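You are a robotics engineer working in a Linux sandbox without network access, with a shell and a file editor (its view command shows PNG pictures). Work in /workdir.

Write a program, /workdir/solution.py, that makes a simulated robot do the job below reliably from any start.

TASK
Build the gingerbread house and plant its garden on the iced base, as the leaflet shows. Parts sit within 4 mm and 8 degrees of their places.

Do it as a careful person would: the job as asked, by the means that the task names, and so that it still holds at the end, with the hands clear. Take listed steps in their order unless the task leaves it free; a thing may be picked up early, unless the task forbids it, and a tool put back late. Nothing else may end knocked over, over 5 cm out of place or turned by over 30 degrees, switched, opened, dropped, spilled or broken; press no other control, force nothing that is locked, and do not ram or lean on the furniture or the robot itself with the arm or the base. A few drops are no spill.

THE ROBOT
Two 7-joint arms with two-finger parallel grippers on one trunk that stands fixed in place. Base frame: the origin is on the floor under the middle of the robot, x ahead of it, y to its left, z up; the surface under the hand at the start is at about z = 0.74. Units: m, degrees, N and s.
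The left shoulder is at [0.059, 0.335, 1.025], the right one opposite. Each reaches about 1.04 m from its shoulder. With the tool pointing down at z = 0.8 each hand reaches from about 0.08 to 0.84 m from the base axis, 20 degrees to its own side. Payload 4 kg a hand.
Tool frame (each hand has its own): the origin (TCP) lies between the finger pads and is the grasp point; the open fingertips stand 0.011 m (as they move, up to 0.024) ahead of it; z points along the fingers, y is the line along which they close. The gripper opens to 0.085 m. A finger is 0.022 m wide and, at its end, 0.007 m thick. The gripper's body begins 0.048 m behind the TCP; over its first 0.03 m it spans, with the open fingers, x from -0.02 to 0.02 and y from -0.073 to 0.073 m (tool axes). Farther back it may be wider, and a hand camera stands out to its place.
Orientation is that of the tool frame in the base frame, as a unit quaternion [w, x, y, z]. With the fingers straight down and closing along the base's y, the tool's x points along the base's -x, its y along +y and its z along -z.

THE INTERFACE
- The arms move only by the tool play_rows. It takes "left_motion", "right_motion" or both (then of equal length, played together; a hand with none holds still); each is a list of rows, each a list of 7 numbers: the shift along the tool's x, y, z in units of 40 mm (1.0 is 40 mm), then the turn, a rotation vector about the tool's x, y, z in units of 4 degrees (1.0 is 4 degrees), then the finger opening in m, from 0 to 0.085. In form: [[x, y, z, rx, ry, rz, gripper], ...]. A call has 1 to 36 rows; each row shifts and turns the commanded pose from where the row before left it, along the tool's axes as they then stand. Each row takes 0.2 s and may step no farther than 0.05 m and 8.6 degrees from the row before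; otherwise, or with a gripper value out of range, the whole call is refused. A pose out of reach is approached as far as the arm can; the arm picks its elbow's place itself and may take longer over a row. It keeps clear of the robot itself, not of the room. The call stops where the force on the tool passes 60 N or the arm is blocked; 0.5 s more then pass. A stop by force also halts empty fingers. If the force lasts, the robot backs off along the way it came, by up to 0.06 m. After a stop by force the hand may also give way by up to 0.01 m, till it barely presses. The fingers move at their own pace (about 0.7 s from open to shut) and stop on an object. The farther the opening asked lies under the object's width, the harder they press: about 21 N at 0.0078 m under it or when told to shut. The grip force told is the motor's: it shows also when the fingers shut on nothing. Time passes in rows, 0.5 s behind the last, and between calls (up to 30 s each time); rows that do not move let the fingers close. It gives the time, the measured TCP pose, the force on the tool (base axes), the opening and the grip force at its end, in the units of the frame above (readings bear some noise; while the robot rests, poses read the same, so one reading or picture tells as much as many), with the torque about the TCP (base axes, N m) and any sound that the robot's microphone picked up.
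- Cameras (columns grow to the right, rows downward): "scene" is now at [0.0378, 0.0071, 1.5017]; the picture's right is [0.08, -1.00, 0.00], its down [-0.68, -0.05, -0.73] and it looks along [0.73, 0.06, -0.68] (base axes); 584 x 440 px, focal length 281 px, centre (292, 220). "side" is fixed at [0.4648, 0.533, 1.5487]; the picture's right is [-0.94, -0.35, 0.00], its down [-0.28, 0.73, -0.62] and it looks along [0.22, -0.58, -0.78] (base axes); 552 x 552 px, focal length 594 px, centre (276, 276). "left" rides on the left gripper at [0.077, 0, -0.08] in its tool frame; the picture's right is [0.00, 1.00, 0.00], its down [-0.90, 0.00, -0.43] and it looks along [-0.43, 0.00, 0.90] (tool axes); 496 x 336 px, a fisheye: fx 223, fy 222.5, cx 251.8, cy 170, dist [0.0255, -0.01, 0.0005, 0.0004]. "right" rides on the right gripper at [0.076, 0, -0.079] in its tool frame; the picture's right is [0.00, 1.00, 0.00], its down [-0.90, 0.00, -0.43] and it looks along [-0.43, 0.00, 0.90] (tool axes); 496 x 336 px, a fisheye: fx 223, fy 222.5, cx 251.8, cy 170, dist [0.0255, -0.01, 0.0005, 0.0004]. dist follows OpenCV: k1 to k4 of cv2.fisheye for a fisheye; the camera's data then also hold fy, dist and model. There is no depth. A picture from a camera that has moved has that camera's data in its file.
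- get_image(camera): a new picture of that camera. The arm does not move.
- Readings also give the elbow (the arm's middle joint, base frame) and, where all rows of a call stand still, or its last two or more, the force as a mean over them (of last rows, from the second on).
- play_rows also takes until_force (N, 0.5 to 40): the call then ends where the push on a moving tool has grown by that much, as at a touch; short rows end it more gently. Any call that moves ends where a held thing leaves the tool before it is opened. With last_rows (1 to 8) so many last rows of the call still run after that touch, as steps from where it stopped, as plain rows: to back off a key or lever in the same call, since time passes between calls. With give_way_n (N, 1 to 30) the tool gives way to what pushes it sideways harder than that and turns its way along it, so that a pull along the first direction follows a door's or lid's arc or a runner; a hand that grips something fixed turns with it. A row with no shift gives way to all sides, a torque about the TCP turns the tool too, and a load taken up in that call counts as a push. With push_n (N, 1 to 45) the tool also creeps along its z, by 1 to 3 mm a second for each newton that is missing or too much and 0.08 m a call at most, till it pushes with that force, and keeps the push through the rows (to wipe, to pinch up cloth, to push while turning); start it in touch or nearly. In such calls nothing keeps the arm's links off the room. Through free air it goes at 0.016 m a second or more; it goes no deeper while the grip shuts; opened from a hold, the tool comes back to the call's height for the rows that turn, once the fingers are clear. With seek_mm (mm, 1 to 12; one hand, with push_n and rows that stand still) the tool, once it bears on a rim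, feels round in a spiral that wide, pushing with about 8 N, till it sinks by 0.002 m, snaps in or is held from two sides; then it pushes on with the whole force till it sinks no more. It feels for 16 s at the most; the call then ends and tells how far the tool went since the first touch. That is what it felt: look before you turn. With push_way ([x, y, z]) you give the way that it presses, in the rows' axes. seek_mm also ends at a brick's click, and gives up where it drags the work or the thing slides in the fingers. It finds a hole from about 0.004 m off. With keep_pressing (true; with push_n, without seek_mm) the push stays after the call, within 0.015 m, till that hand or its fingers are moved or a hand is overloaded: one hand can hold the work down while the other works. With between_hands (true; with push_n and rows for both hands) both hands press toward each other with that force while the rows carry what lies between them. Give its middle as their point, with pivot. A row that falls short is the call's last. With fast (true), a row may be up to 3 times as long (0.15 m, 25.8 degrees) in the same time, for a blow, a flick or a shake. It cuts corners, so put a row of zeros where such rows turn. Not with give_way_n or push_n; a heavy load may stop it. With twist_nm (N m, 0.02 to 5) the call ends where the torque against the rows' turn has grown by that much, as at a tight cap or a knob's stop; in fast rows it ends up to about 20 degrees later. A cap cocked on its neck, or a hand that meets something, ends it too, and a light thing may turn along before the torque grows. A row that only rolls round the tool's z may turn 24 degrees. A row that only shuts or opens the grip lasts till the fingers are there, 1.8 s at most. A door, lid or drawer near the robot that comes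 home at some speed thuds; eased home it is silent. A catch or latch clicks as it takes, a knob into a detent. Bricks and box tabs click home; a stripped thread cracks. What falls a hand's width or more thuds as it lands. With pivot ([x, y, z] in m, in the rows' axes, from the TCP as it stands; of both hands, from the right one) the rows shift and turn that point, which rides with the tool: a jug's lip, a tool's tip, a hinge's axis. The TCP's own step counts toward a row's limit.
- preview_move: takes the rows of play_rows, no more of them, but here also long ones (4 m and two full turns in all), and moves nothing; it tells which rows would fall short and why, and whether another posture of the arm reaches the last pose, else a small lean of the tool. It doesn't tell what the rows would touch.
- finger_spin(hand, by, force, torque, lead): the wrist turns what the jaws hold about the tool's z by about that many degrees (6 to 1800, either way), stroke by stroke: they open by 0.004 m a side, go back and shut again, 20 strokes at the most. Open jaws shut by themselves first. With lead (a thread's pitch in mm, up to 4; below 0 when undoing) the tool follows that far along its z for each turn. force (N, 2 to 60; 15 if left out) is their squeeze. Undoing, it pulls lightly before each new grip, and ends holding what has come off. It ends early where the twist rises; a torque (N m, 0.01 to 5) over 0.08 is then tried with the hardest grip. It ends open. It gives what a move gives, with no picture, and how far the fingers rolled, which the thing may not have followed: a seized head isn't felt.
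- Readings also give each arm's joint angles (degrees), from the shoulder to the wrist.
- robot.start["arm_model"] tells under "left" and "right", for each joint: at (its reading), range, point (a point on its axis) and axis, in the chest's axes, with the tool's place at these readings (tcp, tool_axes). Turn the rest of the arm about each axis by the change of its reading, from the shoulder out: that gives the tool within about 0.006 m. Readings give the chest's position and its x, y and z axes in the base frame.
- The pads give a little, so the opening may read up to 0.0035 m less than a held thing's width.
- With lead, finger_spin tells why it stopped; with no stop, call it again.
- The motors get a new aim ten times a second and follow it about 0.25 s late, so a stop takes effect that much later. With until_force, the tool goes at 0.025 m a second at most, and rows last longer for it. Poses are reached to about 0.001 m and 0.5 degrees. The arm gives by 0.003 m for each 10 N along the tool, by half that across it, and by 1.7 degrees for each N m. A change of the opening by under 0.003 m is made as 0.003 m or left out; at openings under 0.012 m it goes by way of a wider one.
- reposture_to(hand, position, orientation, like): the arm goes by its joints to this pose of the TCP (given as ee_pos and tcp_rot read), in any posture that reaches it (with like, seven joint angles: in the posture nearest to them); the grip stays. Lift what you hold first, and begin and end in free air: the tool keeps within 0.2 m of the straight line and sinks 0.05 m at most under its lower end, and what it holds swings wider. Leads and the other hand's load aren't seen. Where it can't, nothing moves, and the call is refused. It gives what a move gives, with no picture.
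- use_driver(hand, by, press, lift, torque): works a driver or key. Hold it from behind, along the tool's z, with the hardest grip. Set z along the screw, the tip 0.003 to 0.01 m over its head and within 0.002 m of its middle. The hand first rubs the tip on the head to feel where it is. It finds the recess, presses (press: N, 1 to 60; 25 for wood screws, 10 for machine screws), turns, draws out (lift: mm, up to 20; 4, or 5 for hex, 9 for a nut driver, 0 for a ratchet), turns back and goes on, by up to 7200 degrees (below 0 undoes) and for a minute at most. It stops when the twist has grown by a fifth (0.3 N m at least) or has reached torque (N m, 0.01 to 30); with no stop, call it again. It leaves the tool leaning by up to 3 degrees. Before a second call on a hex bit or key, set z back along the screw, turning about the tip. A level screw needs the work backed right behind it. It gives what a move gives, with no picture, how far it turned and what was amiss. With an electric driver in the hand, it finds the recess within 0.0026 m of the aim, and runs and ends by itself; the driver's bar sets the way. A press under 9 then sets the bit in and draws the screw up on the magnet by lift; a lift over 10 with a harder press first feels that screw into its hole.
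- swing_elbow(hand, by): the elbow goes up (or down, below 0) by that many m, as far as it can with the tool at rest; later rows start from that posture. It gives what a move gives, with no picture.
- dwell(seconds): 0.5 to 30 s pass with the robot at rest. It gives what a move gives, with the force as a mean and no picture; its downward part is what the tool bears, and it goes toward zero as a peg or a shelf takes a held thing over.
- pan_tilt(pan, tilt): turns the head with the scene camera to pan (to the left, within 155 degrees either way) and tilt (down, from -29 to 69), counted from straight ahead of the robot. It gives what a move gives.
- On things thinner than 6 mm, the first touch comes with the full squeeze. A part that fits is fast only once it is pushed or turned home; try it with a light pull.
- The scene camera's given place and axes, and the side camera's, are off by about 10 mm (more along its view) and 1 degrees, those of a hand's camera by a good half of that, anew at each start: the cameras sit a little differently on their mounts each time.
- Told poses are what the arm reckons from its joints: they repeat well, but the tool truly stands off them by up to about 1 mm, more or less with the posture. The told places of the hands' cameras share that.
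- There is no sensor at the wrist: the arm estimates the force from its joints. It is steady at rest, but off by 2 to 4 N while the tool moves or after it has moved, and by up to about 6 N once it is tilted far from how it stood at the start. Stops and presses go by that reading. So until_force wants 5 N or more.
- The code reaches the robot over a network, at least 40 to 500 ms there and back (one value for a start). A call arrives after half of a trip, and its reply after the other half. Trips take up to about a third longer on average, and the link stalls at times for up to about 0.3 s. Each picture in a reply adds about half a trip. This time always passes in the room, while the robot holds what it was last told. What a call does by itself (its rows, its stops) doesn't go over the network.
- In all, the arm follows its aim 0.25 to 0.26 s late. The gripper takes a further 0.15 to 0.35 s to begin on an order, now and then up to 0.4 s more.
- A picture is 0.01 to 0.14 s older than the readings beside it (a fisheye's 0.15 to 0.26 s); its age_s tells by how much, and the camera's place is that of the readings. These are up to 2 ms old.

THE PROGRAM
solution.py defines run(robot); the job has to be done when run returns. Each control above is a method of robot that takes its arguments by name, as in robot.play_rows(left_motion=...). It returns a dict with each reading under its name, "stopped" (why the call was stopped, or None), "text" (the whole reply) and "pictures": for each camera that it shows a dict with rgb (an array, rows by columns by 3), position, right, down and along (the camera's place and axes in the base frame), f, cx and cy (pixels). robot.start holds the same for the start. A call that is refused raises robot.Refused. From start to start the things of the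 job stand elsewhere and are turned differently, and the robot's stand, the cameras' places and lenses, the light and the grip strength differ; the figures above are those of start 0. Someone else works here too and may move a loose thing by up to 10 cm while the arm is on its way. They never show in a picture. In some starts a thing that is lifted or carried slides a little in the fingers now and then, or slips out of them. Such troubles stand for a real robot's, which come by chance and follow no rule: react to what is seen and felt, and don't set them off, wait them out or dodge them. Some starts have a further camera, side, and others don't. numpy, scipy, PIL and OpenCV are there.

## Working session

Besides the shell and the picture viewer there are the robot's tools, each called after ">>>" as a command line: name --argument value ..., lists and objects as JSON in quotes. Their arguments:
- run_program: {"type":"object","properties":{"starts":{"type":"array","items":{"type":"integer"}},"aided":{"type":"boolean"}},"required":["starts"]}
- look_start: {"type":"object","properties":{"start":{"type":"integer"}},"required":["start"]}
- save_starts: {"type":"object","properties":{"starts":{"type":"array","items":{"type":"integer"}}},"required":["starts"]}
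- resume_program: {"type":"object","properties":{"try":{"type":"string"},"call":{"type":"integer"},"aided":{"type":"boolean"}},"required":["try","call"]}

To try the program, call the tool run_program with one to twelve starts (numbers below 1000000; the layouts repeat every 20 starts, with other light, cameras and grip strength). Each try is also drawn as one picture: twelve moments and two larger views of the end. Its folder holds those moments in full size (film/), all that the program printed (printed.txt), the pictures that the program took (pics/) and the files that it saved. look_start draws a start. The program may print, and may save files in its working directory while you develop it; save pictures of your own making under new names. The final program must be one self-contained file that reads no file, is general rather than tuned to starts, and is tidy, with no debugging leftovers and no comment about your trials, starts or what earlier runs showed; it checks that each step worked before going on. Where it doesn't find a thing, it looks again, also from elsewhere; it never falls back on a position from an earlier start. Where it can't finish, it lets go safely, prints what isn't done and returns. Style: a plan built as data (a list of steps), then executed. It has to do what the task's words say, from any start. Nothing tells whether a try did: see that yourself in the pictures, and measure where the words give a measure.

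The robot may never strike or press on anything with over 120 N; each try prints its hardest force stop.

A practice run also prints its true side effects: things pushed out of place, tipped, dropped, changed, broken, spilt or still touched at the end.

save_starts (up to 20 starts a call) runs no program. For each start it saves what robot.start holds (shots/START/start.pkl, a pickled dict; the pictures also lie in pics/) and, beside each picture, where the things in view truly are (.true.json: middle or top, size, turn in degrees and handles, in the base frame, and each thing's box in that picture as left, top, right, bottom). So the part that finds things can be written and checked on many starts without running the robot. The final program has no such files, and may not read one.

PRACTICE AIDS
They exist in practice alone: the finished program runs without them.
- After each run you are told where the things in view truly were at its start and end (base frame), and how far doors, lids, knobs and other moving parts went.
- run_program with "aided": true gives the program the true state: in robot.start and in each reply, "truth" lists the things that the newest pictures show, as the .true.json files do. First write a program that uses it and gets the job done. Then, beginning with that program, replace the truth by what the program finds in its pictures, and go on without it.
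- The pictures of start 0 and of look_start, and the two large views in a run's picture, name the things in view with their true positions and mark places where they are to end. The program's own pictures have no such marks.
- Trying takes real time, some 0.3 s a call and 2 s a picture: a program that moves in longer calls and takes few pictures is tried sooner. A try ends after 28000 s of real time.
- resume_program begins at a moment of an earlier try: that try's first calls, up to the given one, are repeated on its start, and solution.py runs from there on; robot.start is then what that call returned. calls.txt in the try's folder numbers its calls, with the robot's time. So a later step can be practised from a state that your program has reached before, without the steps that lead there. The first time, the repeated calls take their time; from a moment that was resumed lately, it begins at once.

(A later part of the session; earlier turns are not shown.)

```bash
cd /workdir && cat src/e_job.py
```

```text
# ---------------------------------------------------------------- the job

HEAD_POSES = [(0, 48), (20, 48), (-20, 48), (0, 60), (0, 35), (45, 48), (-45, 48)]
# Looks at the base: how far to the arm's own side of its middle, the distance, the hand's heading and lean.
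TOUR = [(0, 0.24, 0, (0, 0)), (0.1, 0.18, 0, (0, 0)), (-0.1, 0.18, 0, (0, 0)), (0, 0.2, 0, (0, -25)),
        (0, 0.2, 30, (25, 0)), (0.05, 0.18, 90, (0, 0)), (0, 0.2, 90, (-25, 0)), (0, 0.2, 180, (0, -25)),
        (0, 0.19, 180, (0, 0)), (-0.05, 0.18, 270, (0, 0)), (0, 0.2, 270, (-25, 0))]
# Looks at the board, from the middle of the base: the usual ones, and others for a second search.
SURVEYS = [[(-0.04, 0.14), (0.09, 0.14), (0.09, 0.32), (-0.04, 0.32)],
           [(-0.08, 0.24), (0.0, 0.08), (0.13, 0.0), (0.12, 0.24), (0.03, 0.38)]]
ROUND_ABOUT = [(-0.05, 0), (0.01, 0.06), (0.05, 0)]  # looks at a fallen piece, from above it
# Looks at the house: the hand's heading and lean.
OVERVIEWS = [(0, (0, -20)), (0, (-25, 0)), (270, (-20, 0))]
# Sideways tries for a part that lands on the rim of its seat (mm; it can lie farther off along the pads).
NUDGES = [(0, 0), *ring(1.3, 4), *ring(2.4, 8), (3.8, 0), (-3.8, 0), (5.2, 0), (-5.2, 0)]
BENCH = (15, 215)  # a free spot on the board, where a roof has lain (mm)
TRIES = 9


class Job:
    def __init__(self, robot):
        self.robot = robot
        self.arms = [Arm(robot, name) for name in ("left", "right")]
        self.middle = None  # of the base, roughly
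        self.waiting = []   # the parts that have been found and not yet used
        self.built = []     # the parts that are in place, with their poses in the base's frame

    def use(self, name):
        """The named arm, once the other one is out of its way."""
        for arm in self.arms:
            if arm.name != name:
                arm.park()
        return next(arm for arm in self.arms if arm.name == name)

    def standing(self, arm):
        return [Part(part.kind, arm.base @ part.pose) for part in self.built]

    # ------------------------------------------------------------ finding things

    def get_ready(self):
        self.clear_hands()
        for arm in self.arms:
            with suppress(self.robot.Refused):  # the posture that it has may still do
                arm.raise_elbow()

    def find_base(self):
        for pan, tilt in HEAD_POSES:
            self.robot.pan_tilt(pan=pan, tilt=tilt)
            self.robot.dwell(seconds=0.5)
            self.middle = spot_base(View(self.robot.get_image(camera="scene")["pictures"]["scene"]))
            if self.middle is not None:
                return
        raise Trouble("the iced base is not in sight")

    def measure_base(self, hand):
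        """Finds the base's pose and the hand camera's mount together, from the holes seen from all round."""
        arm, sightings = self.use(hand), []
        for aside, distance, yaw, lean in TOUR + TOUR[::-1]:
            arm.travel(arm.viewpoint(self.middle + [0, aside * arm.side, 0], distance, yaw, lean), 0)
            view = arm.look()
            if arm.base is None:
                pose, score = match_holes(find_holes(view, shift(*self.middle), 0.06))
                if score < len(HOLES) - 2:
                    continue
                arm.base = pose
            spots = find_holes(view, arm.base, 0.01)
            if len(spots) < 2:
                continue
            gaps = np.linalg.norm(carry(arm.base, HOLES)[:, None] - spots, axis=2)
            seen = gaps.min(1) < 0.022
            sightings.append((view, HOLES[seen], view.project(spots[gaps.argmin(1)[seen]])))
            arm.mount, arm.base, error = adjust(sightings, arm.mount, arm.base)
            self.middle = arm.base[:3, 3]
            if len(sightings) >= len(TOUR) and error < 0.8:
                arm.white = colour_cast([sighting[0] for sighting in sightings], arm.base)
                return
        raise Trouble(f"the {hand} camera cannot make out the holes in the base")

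    def look_down(self, arm, targets):
        arm.opening, views = arm.WIDE, []
        for target in targets:
            arm.travel(arm.viewpoint(target, 0.26), self.middle[2] + 0.15)
            views.append(arm.look())
        return views

    def survey(self, hand, kinds=KINDS, targets=SURVEYS[0], astray=False):
        """Looks over the board on this hand's side and notes the parts that are not yet known."""
        arm = self.use(hand)
        views = self.look_down(arm, [self.middle + [x, y * arm.side, 0] for x, y in targets])
        for kind in kinds:
            self.note(kind, self.find(arm, views, kind, astray))

    def find(self, arm, views, kind, astray, expected=None):
        def on(heights, method, expected=None):
            levels = [raised(arm.base, height * MM) for height in heights]
            return find_parts(views, kind, levels, self.waiting + self.standing(arm), method, expected)

        if astray and kind.fallen:
            return on([kind.rest, *kind.fallen], fit_askew, expected)
        parts = on([kind.rest], fit_level, expected)
        if astray and kind.toppled:
            parts += on(np.array([BOARD, 0]) + HEAD_RADIUS - np.mean(kind.slices), fit_toppled)
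        return distinct(parts)

    def note(self, kind, parts):
        """Puts parts on the list, but no more of their kind than the kit has, and the surest ones."""
        self.waiting = sorted(self.waiting + parts, key=lambda part: -part.share)
        for part in [part for part in self.built + self.waiting if part.kind is kind][kind.count:]:
            self.waiting.remove(part)

    def choose(self, hand, kind):
        """Takes a part of this kind off the list: one that has fallen, else the nearest to the hand."""
        for name, targets in itertools.product((hand, "left" if hand == "right" else "right"), SURVEYS):
            if sum(part.kind is kind for part in self.waiting + self.built) < kind.count:
                self.survey(name, [kind], targets, astray=True)
        arm = self.use(hand)
        parts = [part for part in self.waiting if part.kind is kind and part.pose[1, 3] * arm.side > -0.2]
        if not parts:
            raise Trouble(f"no {kind.name} is to be found within the {hand} arm's reach")
        part = max(parts, key=lambda part: (part.lying or arm.over_base(part.pose), part.pose[1, 3] * arm.side))
        self.waiting.remove(part)
        return part

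    # ------------------------------------------------------------ taking a part

    @staticmethod
    def grasp_pose(arm, part, facing):
        """Where the tool takes a part: of the ways that its symmetry allows, the one nearest to facing."""
        if part.lying:
            return part.pose @ part.model.grasp.hold
        change = heading(arm.base) + facing - heading(part.pose)
        pose = part.pose @ turn(z=change if part.kind.spin == 2 else 180 * round(change / 180))
        return arm.lean_into_reach(pose @ part.kind.grasp.hold, pose[:3, 3], pose[:3, 0])

    @staticmethod
    def two_looks(arm, tool):
        """Poses above this pose of the tool, and above and beside it, that keep the fingers off the house."""
        across = tool[:3, 1] * -np.sign(tool[:3, 1] @ (tool[:3, 3] - arm.shoulder))
        poses = [raised(tool, 0.055), raised(shift(*(0.06 * across)) @ tool, 0.075)]
        for pose in poses:
            if arm.over_base(pose, margin=0.03):
                pose[2, 3] = max(pose[2, 3], arm.base[2, 3] + LOOK_HEIGHT)
        return [arm.lean_into_reach(pose, tool[:3, 3] - 0.03 * UP) for pose in poses]

    def look_at(self, arm, part, facing):
        if part.lying:
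            return self.look_down(arm, [part.middle + [x, y * arm.side, -0.02] for x, y in ROUND_ABOUT])
        arm.opening, views = 0.06, []
        above, beside = self.two_looks(arm, self.grasp_pose(arm, part, facing))
        for pose, height in ((beside, 0.16), (above, 0)):
            arm.travel(pose, arm.base[2, 3] + height)
            views.append(arm.look())
        return views

    def reach_round(self, arm, part, facing, views):
        """Lowers the open fingers round the part; tells whether it is between them, and draws back if not."""
        model, others = part.model, self.standing(arm)
        tool = self.grasp_pose(arm, part, facing)
        arm.opening = model.grasp.opening * MM
        arm.settle(model.grasp.withdrawn(tool, 0.055))
        if arm.lower(tool) < 2.5 * MM:
            view = arm.look()
            slack = [0.5, 3, 3, 3, 0.3, 0] if part.lying else [3, 3, 0.5, 0.3, 0.3, 3]
            there = fit([view], model, part.pose, slack, others, FINE)
            if there.share > 0.35 and apart(there.pose, part.pose) < 3 * MM:
                part.pose = fit([*views, view], model, part.pose, slack, others, FINE).pose
                arm.settle(self.grasp_pose(arm, part, facing))
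                return True
        arm.move(model.grasp.withdrawn(arm.aim, 0.055), step=0.015)
        return False

    def take(self, arm, part, facing):
        """Measures the part closely and closes the fingers on it; tells whether it is held."""
        views = self.look_at(arm, part, facing)
        found = self.find(arm, views, part.kind, part.astray, None if part.lying else part.pose)
        near = [other for other in found if np.linalg.norm(other.middle - part.middle) < 0.025]
        if not near:
            self.note(part.kind, found)
            return False
        part.pose = near[0].pose
        if (not part.lying or self.make_ready(arm, part)) and self.reach_round(arm, part, facing, views):
            if arm.grip(part.model.grasp):
                return True
            arm.let_go(part.model.grasp)
        self.waiting.append(part)
        return False

    # ------------------------------------------------------------ a garden piece that has fallen

    def make_ready(self, arm, part):
        """Slants the hand over the piece and tells so, if it lies on the bench; else works it toward there."""
        toppled = part.kind.toppled
        bench = carry(arm.base, np.array([BENCH[0], BENCH[1] * arm.side, BOARD + HEAD_RADIUS]) * MM)
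        head, yaw, degrees = toppled.lie(part.pose)
        if np.linalg.norm(head - bench) > 0.022 or abs(yaw - 90 * arm.side) > 18 or abs(degrees - toppled.tilt) > 20:
            self.lay_out(arm, part, bench)
            return False
        part.pose = toppled.pose([*head[:2], bench[2]], yaw, toppled.tilt)
        arm.opening = toppled.grasp.opening * MM
        arm.travel(raised(part.pose @ toppled.grasp.hold, 0.055), arm.base[2, 3] + LOOK_HEIGHT)
        return True

    def lay_out(self, arm, part, bench):
        """Takes the piece by its head from above and lays it on the bench, with its pin toward the house."""
        toppled, others = part.kind.toppled, self.waiting + self.standing(arm)
        grasp = replace(toppled.grasp, height=0, lean=0, back=18)
        head, yaw, degrees = toppled.lie(part.pose)
        outward = np.cross(UP, head - self.middle) / np.linalg.norm(head - self.middle)
        tools = [arm.lean_into_reach(shift(*head) @ turn(*lean * outward) @ turn(z=yaw + half) @ grasp.hold, head)
                 for lean in (0, 16) for half in (0, 180)]
        arm.opening = grasp.opening * MM
        tool = max(tools, key=lambda tool: min(arm.clearance(tool, others), 0.01))
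        if arm.clearance(tool, others) < MM:
            raise Trouble(f"the {part.kind.name} lies too near to the other parts to be taken")
        arm.travel(grasp.withdrawn(tool, 0.03), arm.base[2, 3] + 0.15)
        if arm.lower(tool, step=0.002) > 3 * MM:  # a finger stands on an edge: roll the piece away from it
            aside = shift(*0.014 * tool[:3, 1] * np.sign(tool[:3, 1] @ (bench - head)))
            arm.move(raised(arm.aim, 0.002), raised(aside @ arm.aim, 0.002), step=0.002, until_force=6)
        elif arm.grip(grasp):
            arm.move(grasp.withdrawn(arm.aim, 0.03), step=0.006)
            hold = between(toppled.pose(head, yaw, degrees), tool)
            part.pose = toppled.pose(bench, 90 * arm.side, np.clip(toppled.tilt, degrees - 25, degrees + 25))
            arm.bring(raised(part.pose @ hold, 0.03))
            arm.lower(raised(part.pose @ hold, 0.002), step=0.002)
        arm.let_go(grasp, gaps=[7])

    # ------------------------------------------------------------ setting a part

    def measure_hold(self, arm, kind):
        """The tool's pose in the held part's frame, allowing for what it has clearly slid in the fingers."""
        seen = fit([arm.look()], kind, arm.tool @ np.linalg.inv(kind.grasp.hold), [0.7, 0.4, 3, 0.5, 1.3, 1.3],
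                   self.standing(arm), spans=(5, 5, 3, 2, 1.5, 1.5))
        return between(kind.grasp.slid(seen.change * (np.abs(seen.change) > 2.2) * seen.good), kind.grasp.hold)

    @staticmethod
    def insert(arm, goal):
        """Lowers the tool to the goal; tells whether the held part went home, and draws back if not."""
        grasp = arm.holding
        above = raised(goal, grasp.entry * MM)
        arm.settle(above)
        step, force = (1.5 * MM, 6) if grasp.thin else (0.4 * MM, 5)  # a harder touch would tip a round part
        if arm.lower(raised(goal, grasp.let_go * MM), step, force) / MM + grasp.let_go < grasp.inside:
            return True
        arm.move(raised(arm.aim, (above - arm.aim)[2, 3]), step=0.005)
        return False

    def seat(self, arm, kind, place, wary):
        """Lifts the held part, carries it level to the place and sets it in; tells whether it went home.

        How a plate has slid cannot be measured from its edge, so a plate gets one try for each grip,
        and none if it seems to have slid while there are tries to spare (wary).
        """
        grasp = kind.grasp
        arm.move(grasp.withdrawn(arm.aim, 0.03), step=0.006)
        level = shift(*place[:3, 3]) @ turn(z=heading(place)) @ grasp.hold
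        arm.bring(raised(place @ grasp.hold, grasp.entry * MM), via=level)
        if not grasp.thin:
            return any(self.insert(arm, place @ at(*nudge) @ self.measure_hold(arm, kind)) for nudge in NUDGES)
        if wary and end_shift(arm.look(), kind, arm.tool @ np.linalg.inv(grasp.hold), self.standing(arm)) > 5:
            return False
        return self.insert(arm, place @ grasp.hold)

    def overview(self, arm):
        arm.opening, views = arm.WIDE, []
        for yaw, lean in OVERVIEWS:
            arm.travel(arm.viewpoint(self.middle + 0.04 * UP, 0.24, yaw, lean), self.middle[2] + 0.19)
            views.append(arm.look())
        return views

    def measure_placed(self, arm, views, part):
        """Where the pictures show a part that ought to be in its place, and whether that is near enough."""
        others = [Part(other.kind, arm.base @ other.pose) for other in self.built if other is not part]
        seen = best_fit(views, part.kind, arm.base @ part.pose, [2, 2, 2, 2, 2, 3], others, FINE)
        error = untwist(between(arm.base @ part.pose, seen.pose))
        return seen, seen.good and np.all(np.abs(error) < [3.5, 3.5, 5.5, 7, 7, 7])

    def check(self, arm, part):
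        """Tells whether the part just set is in its place; if it is seen elsewhere, notes it to be taken again."""
        arm.opening, views = 0.06, []
        for pose in self.two_looks(arm, arm.base @ part.pose @ part.kind.grasp.hold):
            arm.travel(pose, min(pose[2, 3], arm.base[2, 3] + LOOK_HEIGHT))
            views.append(arm.look())
        if self.measure_placed(arm, views, part)[1]:
            return True
        views += self.overview(arm)
        seen, right = self.measure_placed(arm, views, part)
        if not right:
            others, method = self.waiting + self.standing(arm), fit_askew if part.kind.fallen else fit_level
            self.note(part.kind, find_parts(views, part.kind, [arm.base @ part.pose], others, method, seen.pose))
        return right

    def set_part(self, hand, kind, place, facing):
        placed = Part(kind, place)
        for attempt in range(TRIES):
            part, arm = self.choose(hand, kind), self.use(hand)
            try:
                if not self.take(arm, part, heading(place) if arm.over_base(part.pose) else facing):
                    continue
                if not self.seat(arm, replace(kind, grasp=arm.holding), arm.base @ place, wary=attempt < 3):
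                    arm.put_back()
                    continue
            except Dropped:
                print(f"The {kind.name} slipped out of the fingers; looking for it.")
            arm.let_go(part.model.grasp)
            if self.check(arm, placed):
                self.built.append(placed)
                return
        raise Trouble(f"the {kind.name} could not be set in its place")

    # ------------------------------------------------------------ ending

    def inspect(self):
        """Looks at every part once more, but for the walls, which are hidden under the parts that they bear."""
        amiss = [part for part in self.built if part.kind is not WALL]
        for hand in ("right", "left"):
            arm = self.use(hand)
            views = self.overview(arm)
            amiss = [part for part in amiss if not self.measure_placed(arm, views, part)[1]]
            if not amiss:
                return
        raise Trouble(f"not seen in place: {', '.join(part.kind.name for part in amiss)}")

    def clear_hands(self):
        for arm in self.arms:
            arm.opening = arm.WIDE
            arm.park()

    def give_up(self):
        """Sets down what is held and takes the hands away, as far as that can be done."""
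        for arm in self.arms:
            with suppress(Trouble, self.robot.Refused):
                if arm.holding:
                    arm.put_back()
            with suppress(Trouble, self.robot.Refused):
                arm.holding = None
                arm.move(raised(arm.aim, max(0, TABLE + 0.17 - arm.aim[2, 3])), step=0.015)
                arm.opening = arm.WIDE
                arm.park()


# ---------------------------------------------------------------- the plan

def slope(side):
    return at(0, 0, 88.5) @ turn(x=-35 * side) @ at(0, 33.5 * side, 0, 90 * side)


# Each part's step names the hand, the kind, the place on the base, and the heading to take it with.
PLAN = [
    ("bring the arms into their working posture", Job.get_ready),
    ("find the iced base", Job.find_base),
    ("measure the base with the right hand", Job.measure_base, "right"),
    ("find the parts on the right", Job.survey, "right"),
    ("measure the base with the left hand", Job.measure_base, "left"),
    ("find the parts on the left", Job.survey, "left"),
    ("left wall", Job.set_part, "left", WALL, at(0, 40), 90),
    ("right wall", Job.set_part, "right", WALL, at(0, -40), -90),
    ("back gable", Job.set_part, "right", GABLE, at(40, 0, yaw=-90), -90),
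    ("front gable", Job.set_part, "left", GABLE, at(-40, 0, yaw=90), 90),
    ("left roof", Job.set_part, "left", ROOF, slope(1), 0),
    ("right roof", Job.set_part, "right", ROOF, slope(-1), 0),
    ("peppermint stick on the ridge", Job.set_part, "right", STICK, at(0, 0, 95, yaw=180), -90),
    ("first tree", Job.set_part, "left", TREE, at(*TREE_HOLES[0], yaw=-90), -90),
    ("second tree", Job.set_part, "right", TREE, at(*TREE_HOLES[1], yaw=90), 90),
    ("third tree", Job.set_part, "right", TREE, at(*TREE_HOLES[2], yaw=90), 90),
    ("right lollipop", Job.set_part, "right", LOLLIPOP, at(*LOLLIPOP_HOLES[0]), -90),
    ("left lollipop", Job.set_part, "left", LOLLIPOP, at(*LOLLIPOP_HOLES[1]), 90),
    ("left toadstool", Job.set_part, "left", TOADSTOOL, at(*TOADSTOOL_HOLES[0], yaw=-90), -90),
    ("right toadstool", Job.set_part, "right", TOADSTOOL, at(*TOADSTOOL_HOLES[1], yaw=90), 90),
    ("check the whole", Job.inspect),
    ("take the hands away", Job.clear_hands),
]


def run(robot):
    job = Job(robot)
    for number, (name, action, *details) in enumerate(PLAN):
        try:
            action(job, *details)
        except Exception as trouble:  # whatever it is, the hands must end empty and clear
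            job.give_up()
            print(f"Stopped at '{name}': {trouble}. Not done: {'; '.join(step[0] for step in PLAN[number:])}.")
            return
    print("The house is built and the garden planted.")
```

```bash
cd /workdir && cat src/a_geom.py src/c_view.py
```

```text
"""Builds the gingerbread house and plants its garden on the iced base.

Each hand camera is calibrated on the holes in the base. The parts are found by their colours and outlines,
taken with a light grip, lowered into their seats by touch and looked at again before the next step.
"""
import itertools
import math
from contextlib import suppress
from dataclasses import dataclass, replace

import cv2
import numpy as np
from scipy.optimize import least_squares
from scipy.spatial import ConvexHull
from scipy.spatial.transform import Rotation

MM = 0.001
UP = np.array([0.0, 0.0, 1.0])


class Trouble(Exception):
    """A step cannot be carried on with."""


class Dropped(Trouble):
    """The part has left the fingers."""


# ---------------------------------------------------------------- poses (4 x 4 matrices)

def shift(x=0.0, y=0.0, z=0.0):
    pose = np.eye(4)
    pose[:3, 3] = x, y, z
    return pose


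def turn(x=0.0, y=0.0, z=0.0):
    """A turn by this rotation vector, in degrees."""
    pose = np.eye(4)
    pose[:3, :3] = cv2.Rodrigues(np.radians([x, y, z], dtype=float))[0]
    return pose


def at(x, y, z=0, yaw=0):
    """A level pose, in mm and degrees."""
    return shift(x * MM, y * MM, z * MM) @ turn(z=yaw)


def twist(v):
    """A pose from six numbers: a shift in mm and a rotation vector in degrees."""
    return shift(*(np.asarray(v[:3]) * MM)) @ turn(*v[3:6])


def untwist(pose):
    return np.r_[pose[:3, 3] / MM, Rotation.from_matrix(pose[:3, :3]).as_rotvec(degrees=True)]


def between(a, b):
    """Pose b as seen from pose a."""
    return np.linalg.inv(a) @ b


def carry(pose, points):
    return points @ pose[:3, :3].T + pose[:3, 3]


def raised(pose, height):
    return shift(z=height) @ pose


def swung(pose, pivot, rotation):
    """The pose turned about a point by a rotation vector (degrees, base axes)."""
    return shift(*pivot) @ turn(*rotation) @ shift(*-pivot) @ pose


def apart(a, b):
    """The level distance between two poses."""
    return np.linalg.norm((a - b)[:2, 3])


def heading(pose):
    return math.degrees(math.atan2(pose[1, 0], pose[0, 0]))


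def tilt(pose):
    return math.degrees(math.acos(np.clip(pose[2, 2], -1, 1)))


DOWN = turn(y=180)  # fingers down, closing along y, hand camera on the -x side


# ---------------------------------------------------------------- pictures

# Where each colour fades in and out, in red against green and in blue against green.
COLOURS = dict(brown=[(0.24, 0.38, 0.62, 0.78), (-0.85, -0.65, -0.24, -0.1)],
               red=[(0.3, 0.6, 3, 4), (-0.36, -0.2, 0.2, 0.4)],
               orange=[(-0.3, -0.1, 3, 4), (-4, -3, -0.75, -0.5)],
               green=[(-4, -3, -0.5, -0.28), (-4, -3, -0.35, -0.15)],
               white=[(-0.17, -0.05, 0.08, 0.2), (-0.17, -0.05, 0.08, 0.2)])


class View:
    """One picture and the place that it was taken from."""

    def __init__(self, picture):
        self.rgb = np.ascontiguousarray(picture["rgb"], dtype=np.uint8)
        self.focal = np.array([picture["f"], picture.get("fy", picture["f"])], float)
        self.centre = np.array([picture["cx"], picture["cy"]], float)
        self.fisheye = np.array(picture["dist"], float) if picture.get("model") == "fisheye" else None
        u, _, vt = np.linalg.svd(np.array([picture[k] for k in ("right", "down", "along")], float).T)
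        self.told = shift(*picture["position"])
        self.told[:3, :3] = u @ vt
        self.pose = self.told
        self.white = np.zeros(2)
        self.open = np.zeros(self.rgb.shape[:2], np.uint8)  # where the picture shows the room
        self.open[2:-2, 2:-2] = 1
        if self.fisheye is not None:
            rows, columns = np.indices(self.open.shape)
            self.open[np.hypot(columns - self.centre[0], rows - self.centre[1]) > 0.47 * len(columns[0])] = 0
        self.maps = {}

    def project(self, points):
        x, y, z = np.moveaxis((points - self.pose[:3, 3]) @ self.pose[:3, :3], -1, 0)
        if self.fisheye is None:
            scale = 1 / np.maximum(z, 1e-3)
        else:
            radius = np.maximum(np.hypot(x, y), 1e-9)
            angle = np.minimum(np.arctan2(radius, z), 1.5)
            scale = angle * np.polyval([*self.fisheye[::-1], 1], angle ** 2) / radius
        return np.stack([x * scale, y * scale], -1) * self.focal + self.centre

    @staticmethod
    def sample(image, pixels):
        """The image's values at pixels given as an array of rows x columns x 2."""
        return cv2.remap(image, pixels.astype(np.float32), None, cv2.INTER_LINEAR)

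    def hide(self, bodies):
        """Leaves out what these convex bodies (the hand's own fingers) cover."""
        for corners in bodies:
            hull = cv2.convexHull(self.project(corners).round().astype(np.int32))
            cv2.fillConvexPoly(self.open, hull, 0)

    def chroma(self):
        """Red and blue against green, as logarithms, so that shade hardly changes them."""
        logs = np.log(cv2.GaussianBlur(self.rgb.astype(np.float32), (0, 0), 0.6) + 4)
        return logs[..., [0, 2]] - logs[..., 1:2] - self.white.astype(np.float32)

    def colour(self, name):
        """How much each pixel looks like this colour, from 0 to 1."""
        if name not in self.maps:
            ramps = [np.interp(channel, limits, [0, 1, 1, 0])
                     for channel, limits in zip(np.moveaxis(self.chroma(), -1, 0), COLOURS[name])]
            self.maps[name] = np.minimum(*ramps).astype(np.float32)
        return self.maps[name]


def level_grid(frame, half_x, half_y, step):
    """Points on the frame's x-y plane, as rows (y) x columns (x) x 3."""
    x, y = np.meshgrid(np.arange(-half_x, half_x + step / 2, step), np.arange(-half_y, half_y + step / 2, step))
    return carry(frame, np.stack([x, y, np.zeros_like(x)], -1))


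# ---------------------------------------------------------------- the iced base

def spot_base(view):
    """The middle of the white slab on the green board, roughly, or None."""
    step = 4 * MM
    view.white = np.median(view.chroma(), axis=(0, 1))
    grid = level_grid(shift(0.65, 0, TABLE + 0.024), 0.45, 0.7, step)
    pixels = view.project(grid)
    red, blue = np.moveaxis(view.sample(view.chroma(), pixels), -1, 0)
    light = view.sample(view.rgb, pixels).min(-1)
    green = (red < -0.12) & (blue < -0.03) & (light > 15)
    _, labels, stats, _ = cv2.connectedComponentsWithStats(
        cv2.morphologyEx(green.astype(np.uint8), cv2.MORPH_OPEN, np.ones((3, 3))))
    patches = 1 + np.flatnonzero(stats[1:, cv2.CC_STAT_AREA] * step ** 2 > 0.003)
    if not len(patches):
        return None
    board = np.zeros(green.shape, np.uint8)
    cv2.fillConvexPoly(board, cv2.convexHull(cv2.findNonZero(np.isin(labels, patches).astype(np.uint8))), 1)
    pale = (board > 0) & ~green & (np.hypot(red, blue) < 0.22) & (light > 40)
    pale = cv2.morphologyEx(pale.astype(np.uint8), cv2.MORPH_OPEN, np.ones((3, 3)))
    for outline in sorted(cv2.findContours(pale, cv2.RETR_EXTERNAL, cv2.CHAIN_APPROX_SIMPLE)[0],
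                          key=cv2.contourArea, reverse=True):
        (column, row), sides, _ = cv2.minAreaRect(outline)
        if np.all(np.abs(np.sort(sides) * step - BASE_SIZE) < 0.045):
            return grid[round(row), round(column)]
    return None


def find_holes(view, base, margin):
    """The middles of the dark, hole-sized spots on white, as points in the base's top plane."""
    grid = level_grid(base, *(BASE_SIZE / 2 + margin), 0.4 * MM)
    pixels = view.project(grid)
    light = cv2.GaussianBlur(view.sample(view.rgb[..., 2].astype(np.float32), pixels), (0, 0), 1)
    depth = 1 - light / (cv2.morphologyEx(light, cv2.MORPH_CLOSE, np.ones((33, 33))) + 1)
    deepest = cv2.dilate(depth, np.ones((33, 33)))
    _, labels, stats, _ = cv2.connectedComponentsWithStats(
        ((depth > 0.45 * deepest) & (deepest > 0.15)).astype(np.uint8))
    shown = view.sample(view.open, pixels)
    spots = []
    for label, (left, top, wide, high, area) in enumerate(stats):
        short, long = sorted((wide, high))
        if label and max(8, 0.7 * long) < short and long < 26 and area > 0.66 * short * long:
            box = np.s_[max(top - 6, 0):top + high + 6, max(left - 6, 0):left + wide + 6]
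            if shown[box].all():
                spots.append(grid[box][labels[box] == label].mean(0))
    return np.reshape(spots, (-1, 3))


def match_holes(spots):
    """The base's pose that puts most of its holes on the spots, and how many that is."""
    best, most = None, 0
    for i, j in itertools.permutations(range(len(spots)), 2):
        seen = spots[j] - spots[i]
        for a, b in itertools.combinations(HOLES, 2):
            scale = np.linalg.norm(seen) / np.linalg.norm(b - a)
            if abs(scale - 1) < 0.12 and np.linalg.norm(b - a) > 0.1:
                yaw = turn(z=math.degrees(math.atan2(seen[1], seen[0]) - math.atan2(*(b - a)[1::-1])))
                pose = shift(*(spots[i] - scale * yaw[:3, :3] @ a)) @ yaw
                gaps = np.linalg.norm(carry(pose, scale * HOLES)[:, None] - spots, axis=2).min(1)
                score = np.maximum(0, 1 - (gaps / 0.01) ** 2).sum()
                if score > most:
                    best, most = pose, score
    return best, most


def adjust(sightings, mount, base):
    """The camera mount and base pose that explain the sightings (view, hole, pixel) best."""
    def unpack(v):
        return mount @ twist(v[:6]), base @ twist([*v[6:9], 0, 0, v[9]])

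    def misses(v):
        new_mount, new_base = unpack(v)
        for view, _, _ in sightings:
            view.pose = view.told @ new_mount
        return np.concatenate([(view.project(carry(new_base, holes)) - pixels).ravel() / 0.3
                               for view, holes, pixels in sightings]
                              + [untwist(new_mount) / [6, 6, 10, 0.7, 0.7, 0.7], v[8:9] / 10])

    result = least_squares(misses, np.zeros(10), loss="soft_l1")
    return *unpack(result.x), 0.3 * np.median(np.abs(result.fun))


def colour_cast(views, base):
    """The chroma that the white icing has in these pictures."""
    samples = []
    for view in views:
        pixels = view.project(level_grid(base, *(BASE_SIZE / 2 - 0.01), 5 * MM))
        rgb = view.sample(view.rgb, pixels)
        usable = (rgb.max(-1) < 250) & (rgb.min(-1) > 70) & (view.sample(view.open, pixels) > 0)
        samples.append(view.sample(view.chroma(), pixels)[usable] + view.white)
    return np.median(np.concatenate(samples), 0)


# ---------------------------------------------------------------- finding and measuring parts

SEARCH_STEP = 2.5 * MM
FINE, COARSE = (4, 2.5, 1.5, 1.5), (10, 8, 6, 4, 2.5, 1.5, 1.5)  # a fit's spans for a close and for a rough guess


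def match_colour(views, kind, colour, grid, normal, yaws):
    """For each yaw and grid point, how well one colour of the part would fit there."""
    patch = level_grid(np.eye(4), 0.08, 0.08, SEARCH_STEP)
    heights = np.array(kind.slices) * MM
    gaps = np.min([[piece.gap(patch + height * UP) for height in heights]
                   for piece in kind.shape if piece.colour == colour], 0)
    inside, outside = gaps < 0, (gaps > 4 * MM) & (gaps < 11 * MM)
    scores = np.zeros((len(yaws), *grid.shape[:2]), np.float32)
    for height, kernel in zip(heights, np.float32(inside / inside.sum() - outside / outside.sum())):
        votes, voters = 0, 0.3
        for view in views:
            pixels = view.project(grid + height * normal)
            shown = view.sample(view.open, pixels) * (np.linalg.norm(grid - view.pose[:3, 3], axis=2) < 0.36)
            votes, voters = votes + view.sample(view.colour(colour), pixels) * shown, voters + shown
        for score, yaw in zip(scores, yaws):
            spin = cv2.getRotationMatrix2D(((len(kernel) - 1) / 2,) * 2, -yaw, 1)
            score += cv2.filter2D(np.float32(votes / voters), -1, cv2.warpAffine(kernel, spin, kernel.shape))
    return scores


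def search(views, kind, level, count=6):
    """Likely poses of a part whose origin lies in this frame's x-y plane, the best first."""
    grid = level_grid(level, 0.24, 0.46, SEARCH_STEP)
    yaws = [0] if kind.spin == 2 else range(0, 180, 9)
    colours = {piece.colour for piece in kind.shape}
    scores = np.prod([match_colour(views, kind, colour, grid, level[:3, 2], yaws).clip(0) for colour in colours], 0)
    best = scores.max(0) ** (1 / len(colours))
    peaks = np.argwhere((best == cv2.dilate(best, np.ones((11, 11)))) & (best > 0.15))
    return [shift(*(grid[i, j] - level[:3, 3])) @ level @ turn(z=yaws[scores[:, i, j].argmax()])
            for i, j in sorted(peaks, key=lambda peak: -best[tuple(peak)])[:count]]


def outline(view, kind, pose, others):
    """For each piece: its colour, and the points and outward ways of its outline that can be seen."""
    eye = between(pose, view.pose)[:3, 3]
    bodies = [(piece, piece.faces) for piece in [*kind.shape, *kind.cover]]
    bodies += [(piece, piece.faces @ between(other.pose, pose)) for other in others for piece in other.kind.shape]
    for piece in kind.shape:
        rays = piece.corners - eye
        axes = np.linalg.svd(rays.mean(0, keepdims=True))[2]
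        flat = rays @ axes[1:].T / np.abs(rays @ axes[:1].T) * view.focal[0]
        loop = cv2.convexHull(np.float32(flat), returnPoints=False).ravel()
        loop = np.r_[loop, loop[0]]
        lengths = np.r_[0, np.cumsum(np.linalg.norm(np.diff(flat[loop], axis=0), axis=1))]
        marks = np.interp(np.arange(1, lengths[-1], 2.5), lengths, np.arange(len(lengths)))
        a, b = rays[loop[marks.astype(int)]], rays[loop[marks.astype(int) + 1]]
        points = a + (b - a) * (marks % 1)[:, None]
        ways = np.cross(a, b)
        ways /= -np.sign(ways @ rays.mean(0))[:, None] * np.linalg.norm(ways, axis=1, keepdims=True)
        seen = np.ones(len(points), bool)
        for body, faces in bodies:
            if body is not piece or faces is not piece.faces:
                slope = (points + 0.4 * MM * ways) @ faces[:, :3].T
                cross = -(faces[:, :3] @ eye + faces[:, 3]) / np.where(slope == 0, 1e-12, slope)
                enter, leave = np.where(slope < 0, cross, 0).max(1), np.where(slope >= 0, cross, 9).min(1)
                seen &= (enter > leave) | ((enter > 0.985) & (body.colour != piece.colour))
        if seen.any():
            yield piece.colour, points[seen] + eye, ways[seen]


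def find_edges(view, kind, pose, others, span):
    """Outline points, their outward ways in the picture, and the pixels where the colour ends."""
    for colour, points, ways in outline(view, kind, pose, others):
        pixels = view.project(carry(pose, points))
        ways = view.project(carry(pose, points + MM * ways)) - pixels
        scale = np.linalg.norm(ways, axis=1, keepdims=True)
        ways /= scale
        reach = math.ceil(2 * max(2.5, span * np.median(scale)))
        offsets = np.arange(-reach - 3, reach + 4) / 2
        line = pixels[:, None] + offsets[:, None] * ways[:, None]
        profile, shown = view.sample(view.colour(colour), line), view.sample(view.open, line)
        fall = cv2.filter2D(profile, -1, np.float32([[1, 1, 1, 0, -1, -1, -1]]) / 3)[:, 2:-2]
        fall *= cv2.erode(shown, np.ones((1, 7)))[:, 2:-2]
        offsets = offsets[2:-2]
        best = 1 + (fall * np.exp(-2 * (offsets / reach) ** 2))[:, 1:-1].argmax(1)
        before, peak, after = (fall[np.arange(len(best)), best + k] for k in (-1, 0, 1))
        offset = offsets[best] + np.clip((after - before) / (4 * np.maximum(2 * peak - before - after, 1e-3)), -1, 1)
        usable = shown[:, reach - 1:reach + 8].all(1)
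        if usable.any():
            yield (points[usable], ways[usable], (pixels + offset[:, None] * ways)[usable], peak[usable] > 0.3)


def end_shift(view, kind, pose, others):
    """How many pixels the far end of a plate that is seen edge-on lies from where it ought to."""
    shifts = [np.inf]
    for points, ways, pixels, found in find_edges(view, kind, pose, others, 8):
        misses = np.linalg.norm(pixels - view.project(carry(pose, points)), axis=1)
        shifts.extend(np.where(found, misses, np.inf)[np.abs(ways[:, 1]) > 0.8])
    return np.percentile(shifts, 40, method="nearest")


@dataclass
class Fit:
    pose: np.ndarray
    change: np.ndarray  # from the guess, in mm and degrees
    share: float = 0.0  # of the outline in view, how much lies on an edge of the right colour
    points: int = 0

    @property
    def good(self):
        return self.share > 0.5 and self.points >= 15


def fit(views, kind, guess, slack, others=(), spans=(6, 4, 2.5, 1.5, 1.5)):
    """Moves the part's outline onto the edges in the pictures.

    slack says how far off the guess may be (mm and degrees, in the part's axes at its grasp), spans how
    far an edge is looked for in each round (mm), and others are the parts that stand nearby.
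    """
    slack = np.r_[slack, 0.5]
    if kind.spin is not None:
        slack[3 + kind.spin] = 0.01
    v = np.zeros(7)  # the last number is how far blur draws the edges in, in pixels
    for span in spans:
        start = guess @ kind.grasp.slid(v)
        edges = [(view, *edge) for view in views for edge in find_edges(view, kind, start, others, span)]
        if not edges:
            return Fit(guess, np.zeros(6))
        found = np.concatenate([edge[-1] for edge in edges])

        def misses(v):
            pose = guess @ kind.grasp.slid(v)
            return np.concatenate([((view.project(carry(pose, points)) - pixels) * ways).sum(1)
                                   for view, points, ways, pixels, _ in edges]) - 0.4 - v[6]

        miss = misses(v)
        slopes = np.transpose([(misses(v + 0.1 * unit) - miss) / 0.1 for unit in np.eye(7)])
        step = np.zeros(7)
        for softness in (span, 0.7 * span, 0.5 * span):
            weights = found / (1 + ((miss + slopes @ step) / softness) ** 2)
            step = -np.linalg.solve(slopes.T * weights @ slopes + np.diag(slack ** -2.0),
                                    slopes.T @ (weights * miss) + v / slack ** 2)
        v += step
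    return Fit(guess @ kind.grasp.slid(v), v[:6], np.mean(found & (np.abs(misses(v)) < 1.2)), len(found))


def best_fit(views, kind, guess, *settings):
    """Like fit, but makes sure that a striped part has not been matched a stripe off."""
    seen = fit(views, kind, guess, *settings)
    rivals = [fit(views, kind, seen.pose @ at(x, 0), *settings) for x in kind.echoes]
    return max([seen, *rivals], key=lambda other: other.share + 0.04 * (other is seen))


def fit_level(views, kind, guess, others):
    return best_fit(views, kind, guess, [6, 6, 0.7, 0.3, 0.3, 8], others)


def fit_askew(views, kind, guess, others):
    """For a roof or the stick after a fall, when it may lie level or not."""
    level, askew = fit_level(views, kind, guess, others), best_fit(views, kind, guess, [8] * 6, others, COARSE)
    seen = askew if askew.share > max(0.6, level.share + 0.1) else level
    return seen if seen.points >= 60 else replace(seen, share=0)


def fit_toppled(views, kind, guess, others):
    """For a garden piece after a fall. It is tried pointing all ways, and so has to match all the better."""
    head, _, _ = kind.toppled.lie(guess)
    poses = [kind.toppled.pose(head, yaw, degrees) for yaw in range(0, 360, 30) for degrees in (55, 90, 125)]
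    tries = [fit(views, kind.on_its_side, pose, [8, 8, 8, 20, 20, 0], others, COARSE) for pose in poses]
    best = max(tries, key=lambda seen: seen.share * min(seen.points, 60))
    seen = fit(views, replace(kind, cover=kind.toppled.stalk), best.pose, [1] * 6, others, FINE)
    return replace(seen, share=(seen.share - 0.1) * (seen.points >= 35))


def distinct(parts):
    """The parts, the surest first, without those that stand where a surer one does."""
    kept = []
    for part in sorted(parts, key=lambda part: -part.share):
        if not any(surer.overlaps(part) for surer in kept):
            kept.append(part)
    return kept


def find_parts(views, kind, levels, others, method, expected=None):
    """The parts of this kind that the pictures show on these levels: the expected one, and any new ones."""
    def new(part):
        return not any(other.overlaps(part) for other in others)

    def measure(guess):
        nearest = sorted(views, key=lambda view: apart(view.pose, guess))[:4]
        seen = method(nearest, kind, guess, [other for other in others if apart(other.pose, guess) < 0.12])
        return [Part(kind, seen.pose, seen.share, astray=method is not fit_level)] if seen.good else []

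    guesses = [guess for level in levels for guess in search(views, kind, level) if new(Part(kind, guess))]
    parts = [part for guess in guesses for part in measure(guess) if new(part)]
    return distinct(parts if expected is None else parts + measure(expected))
```

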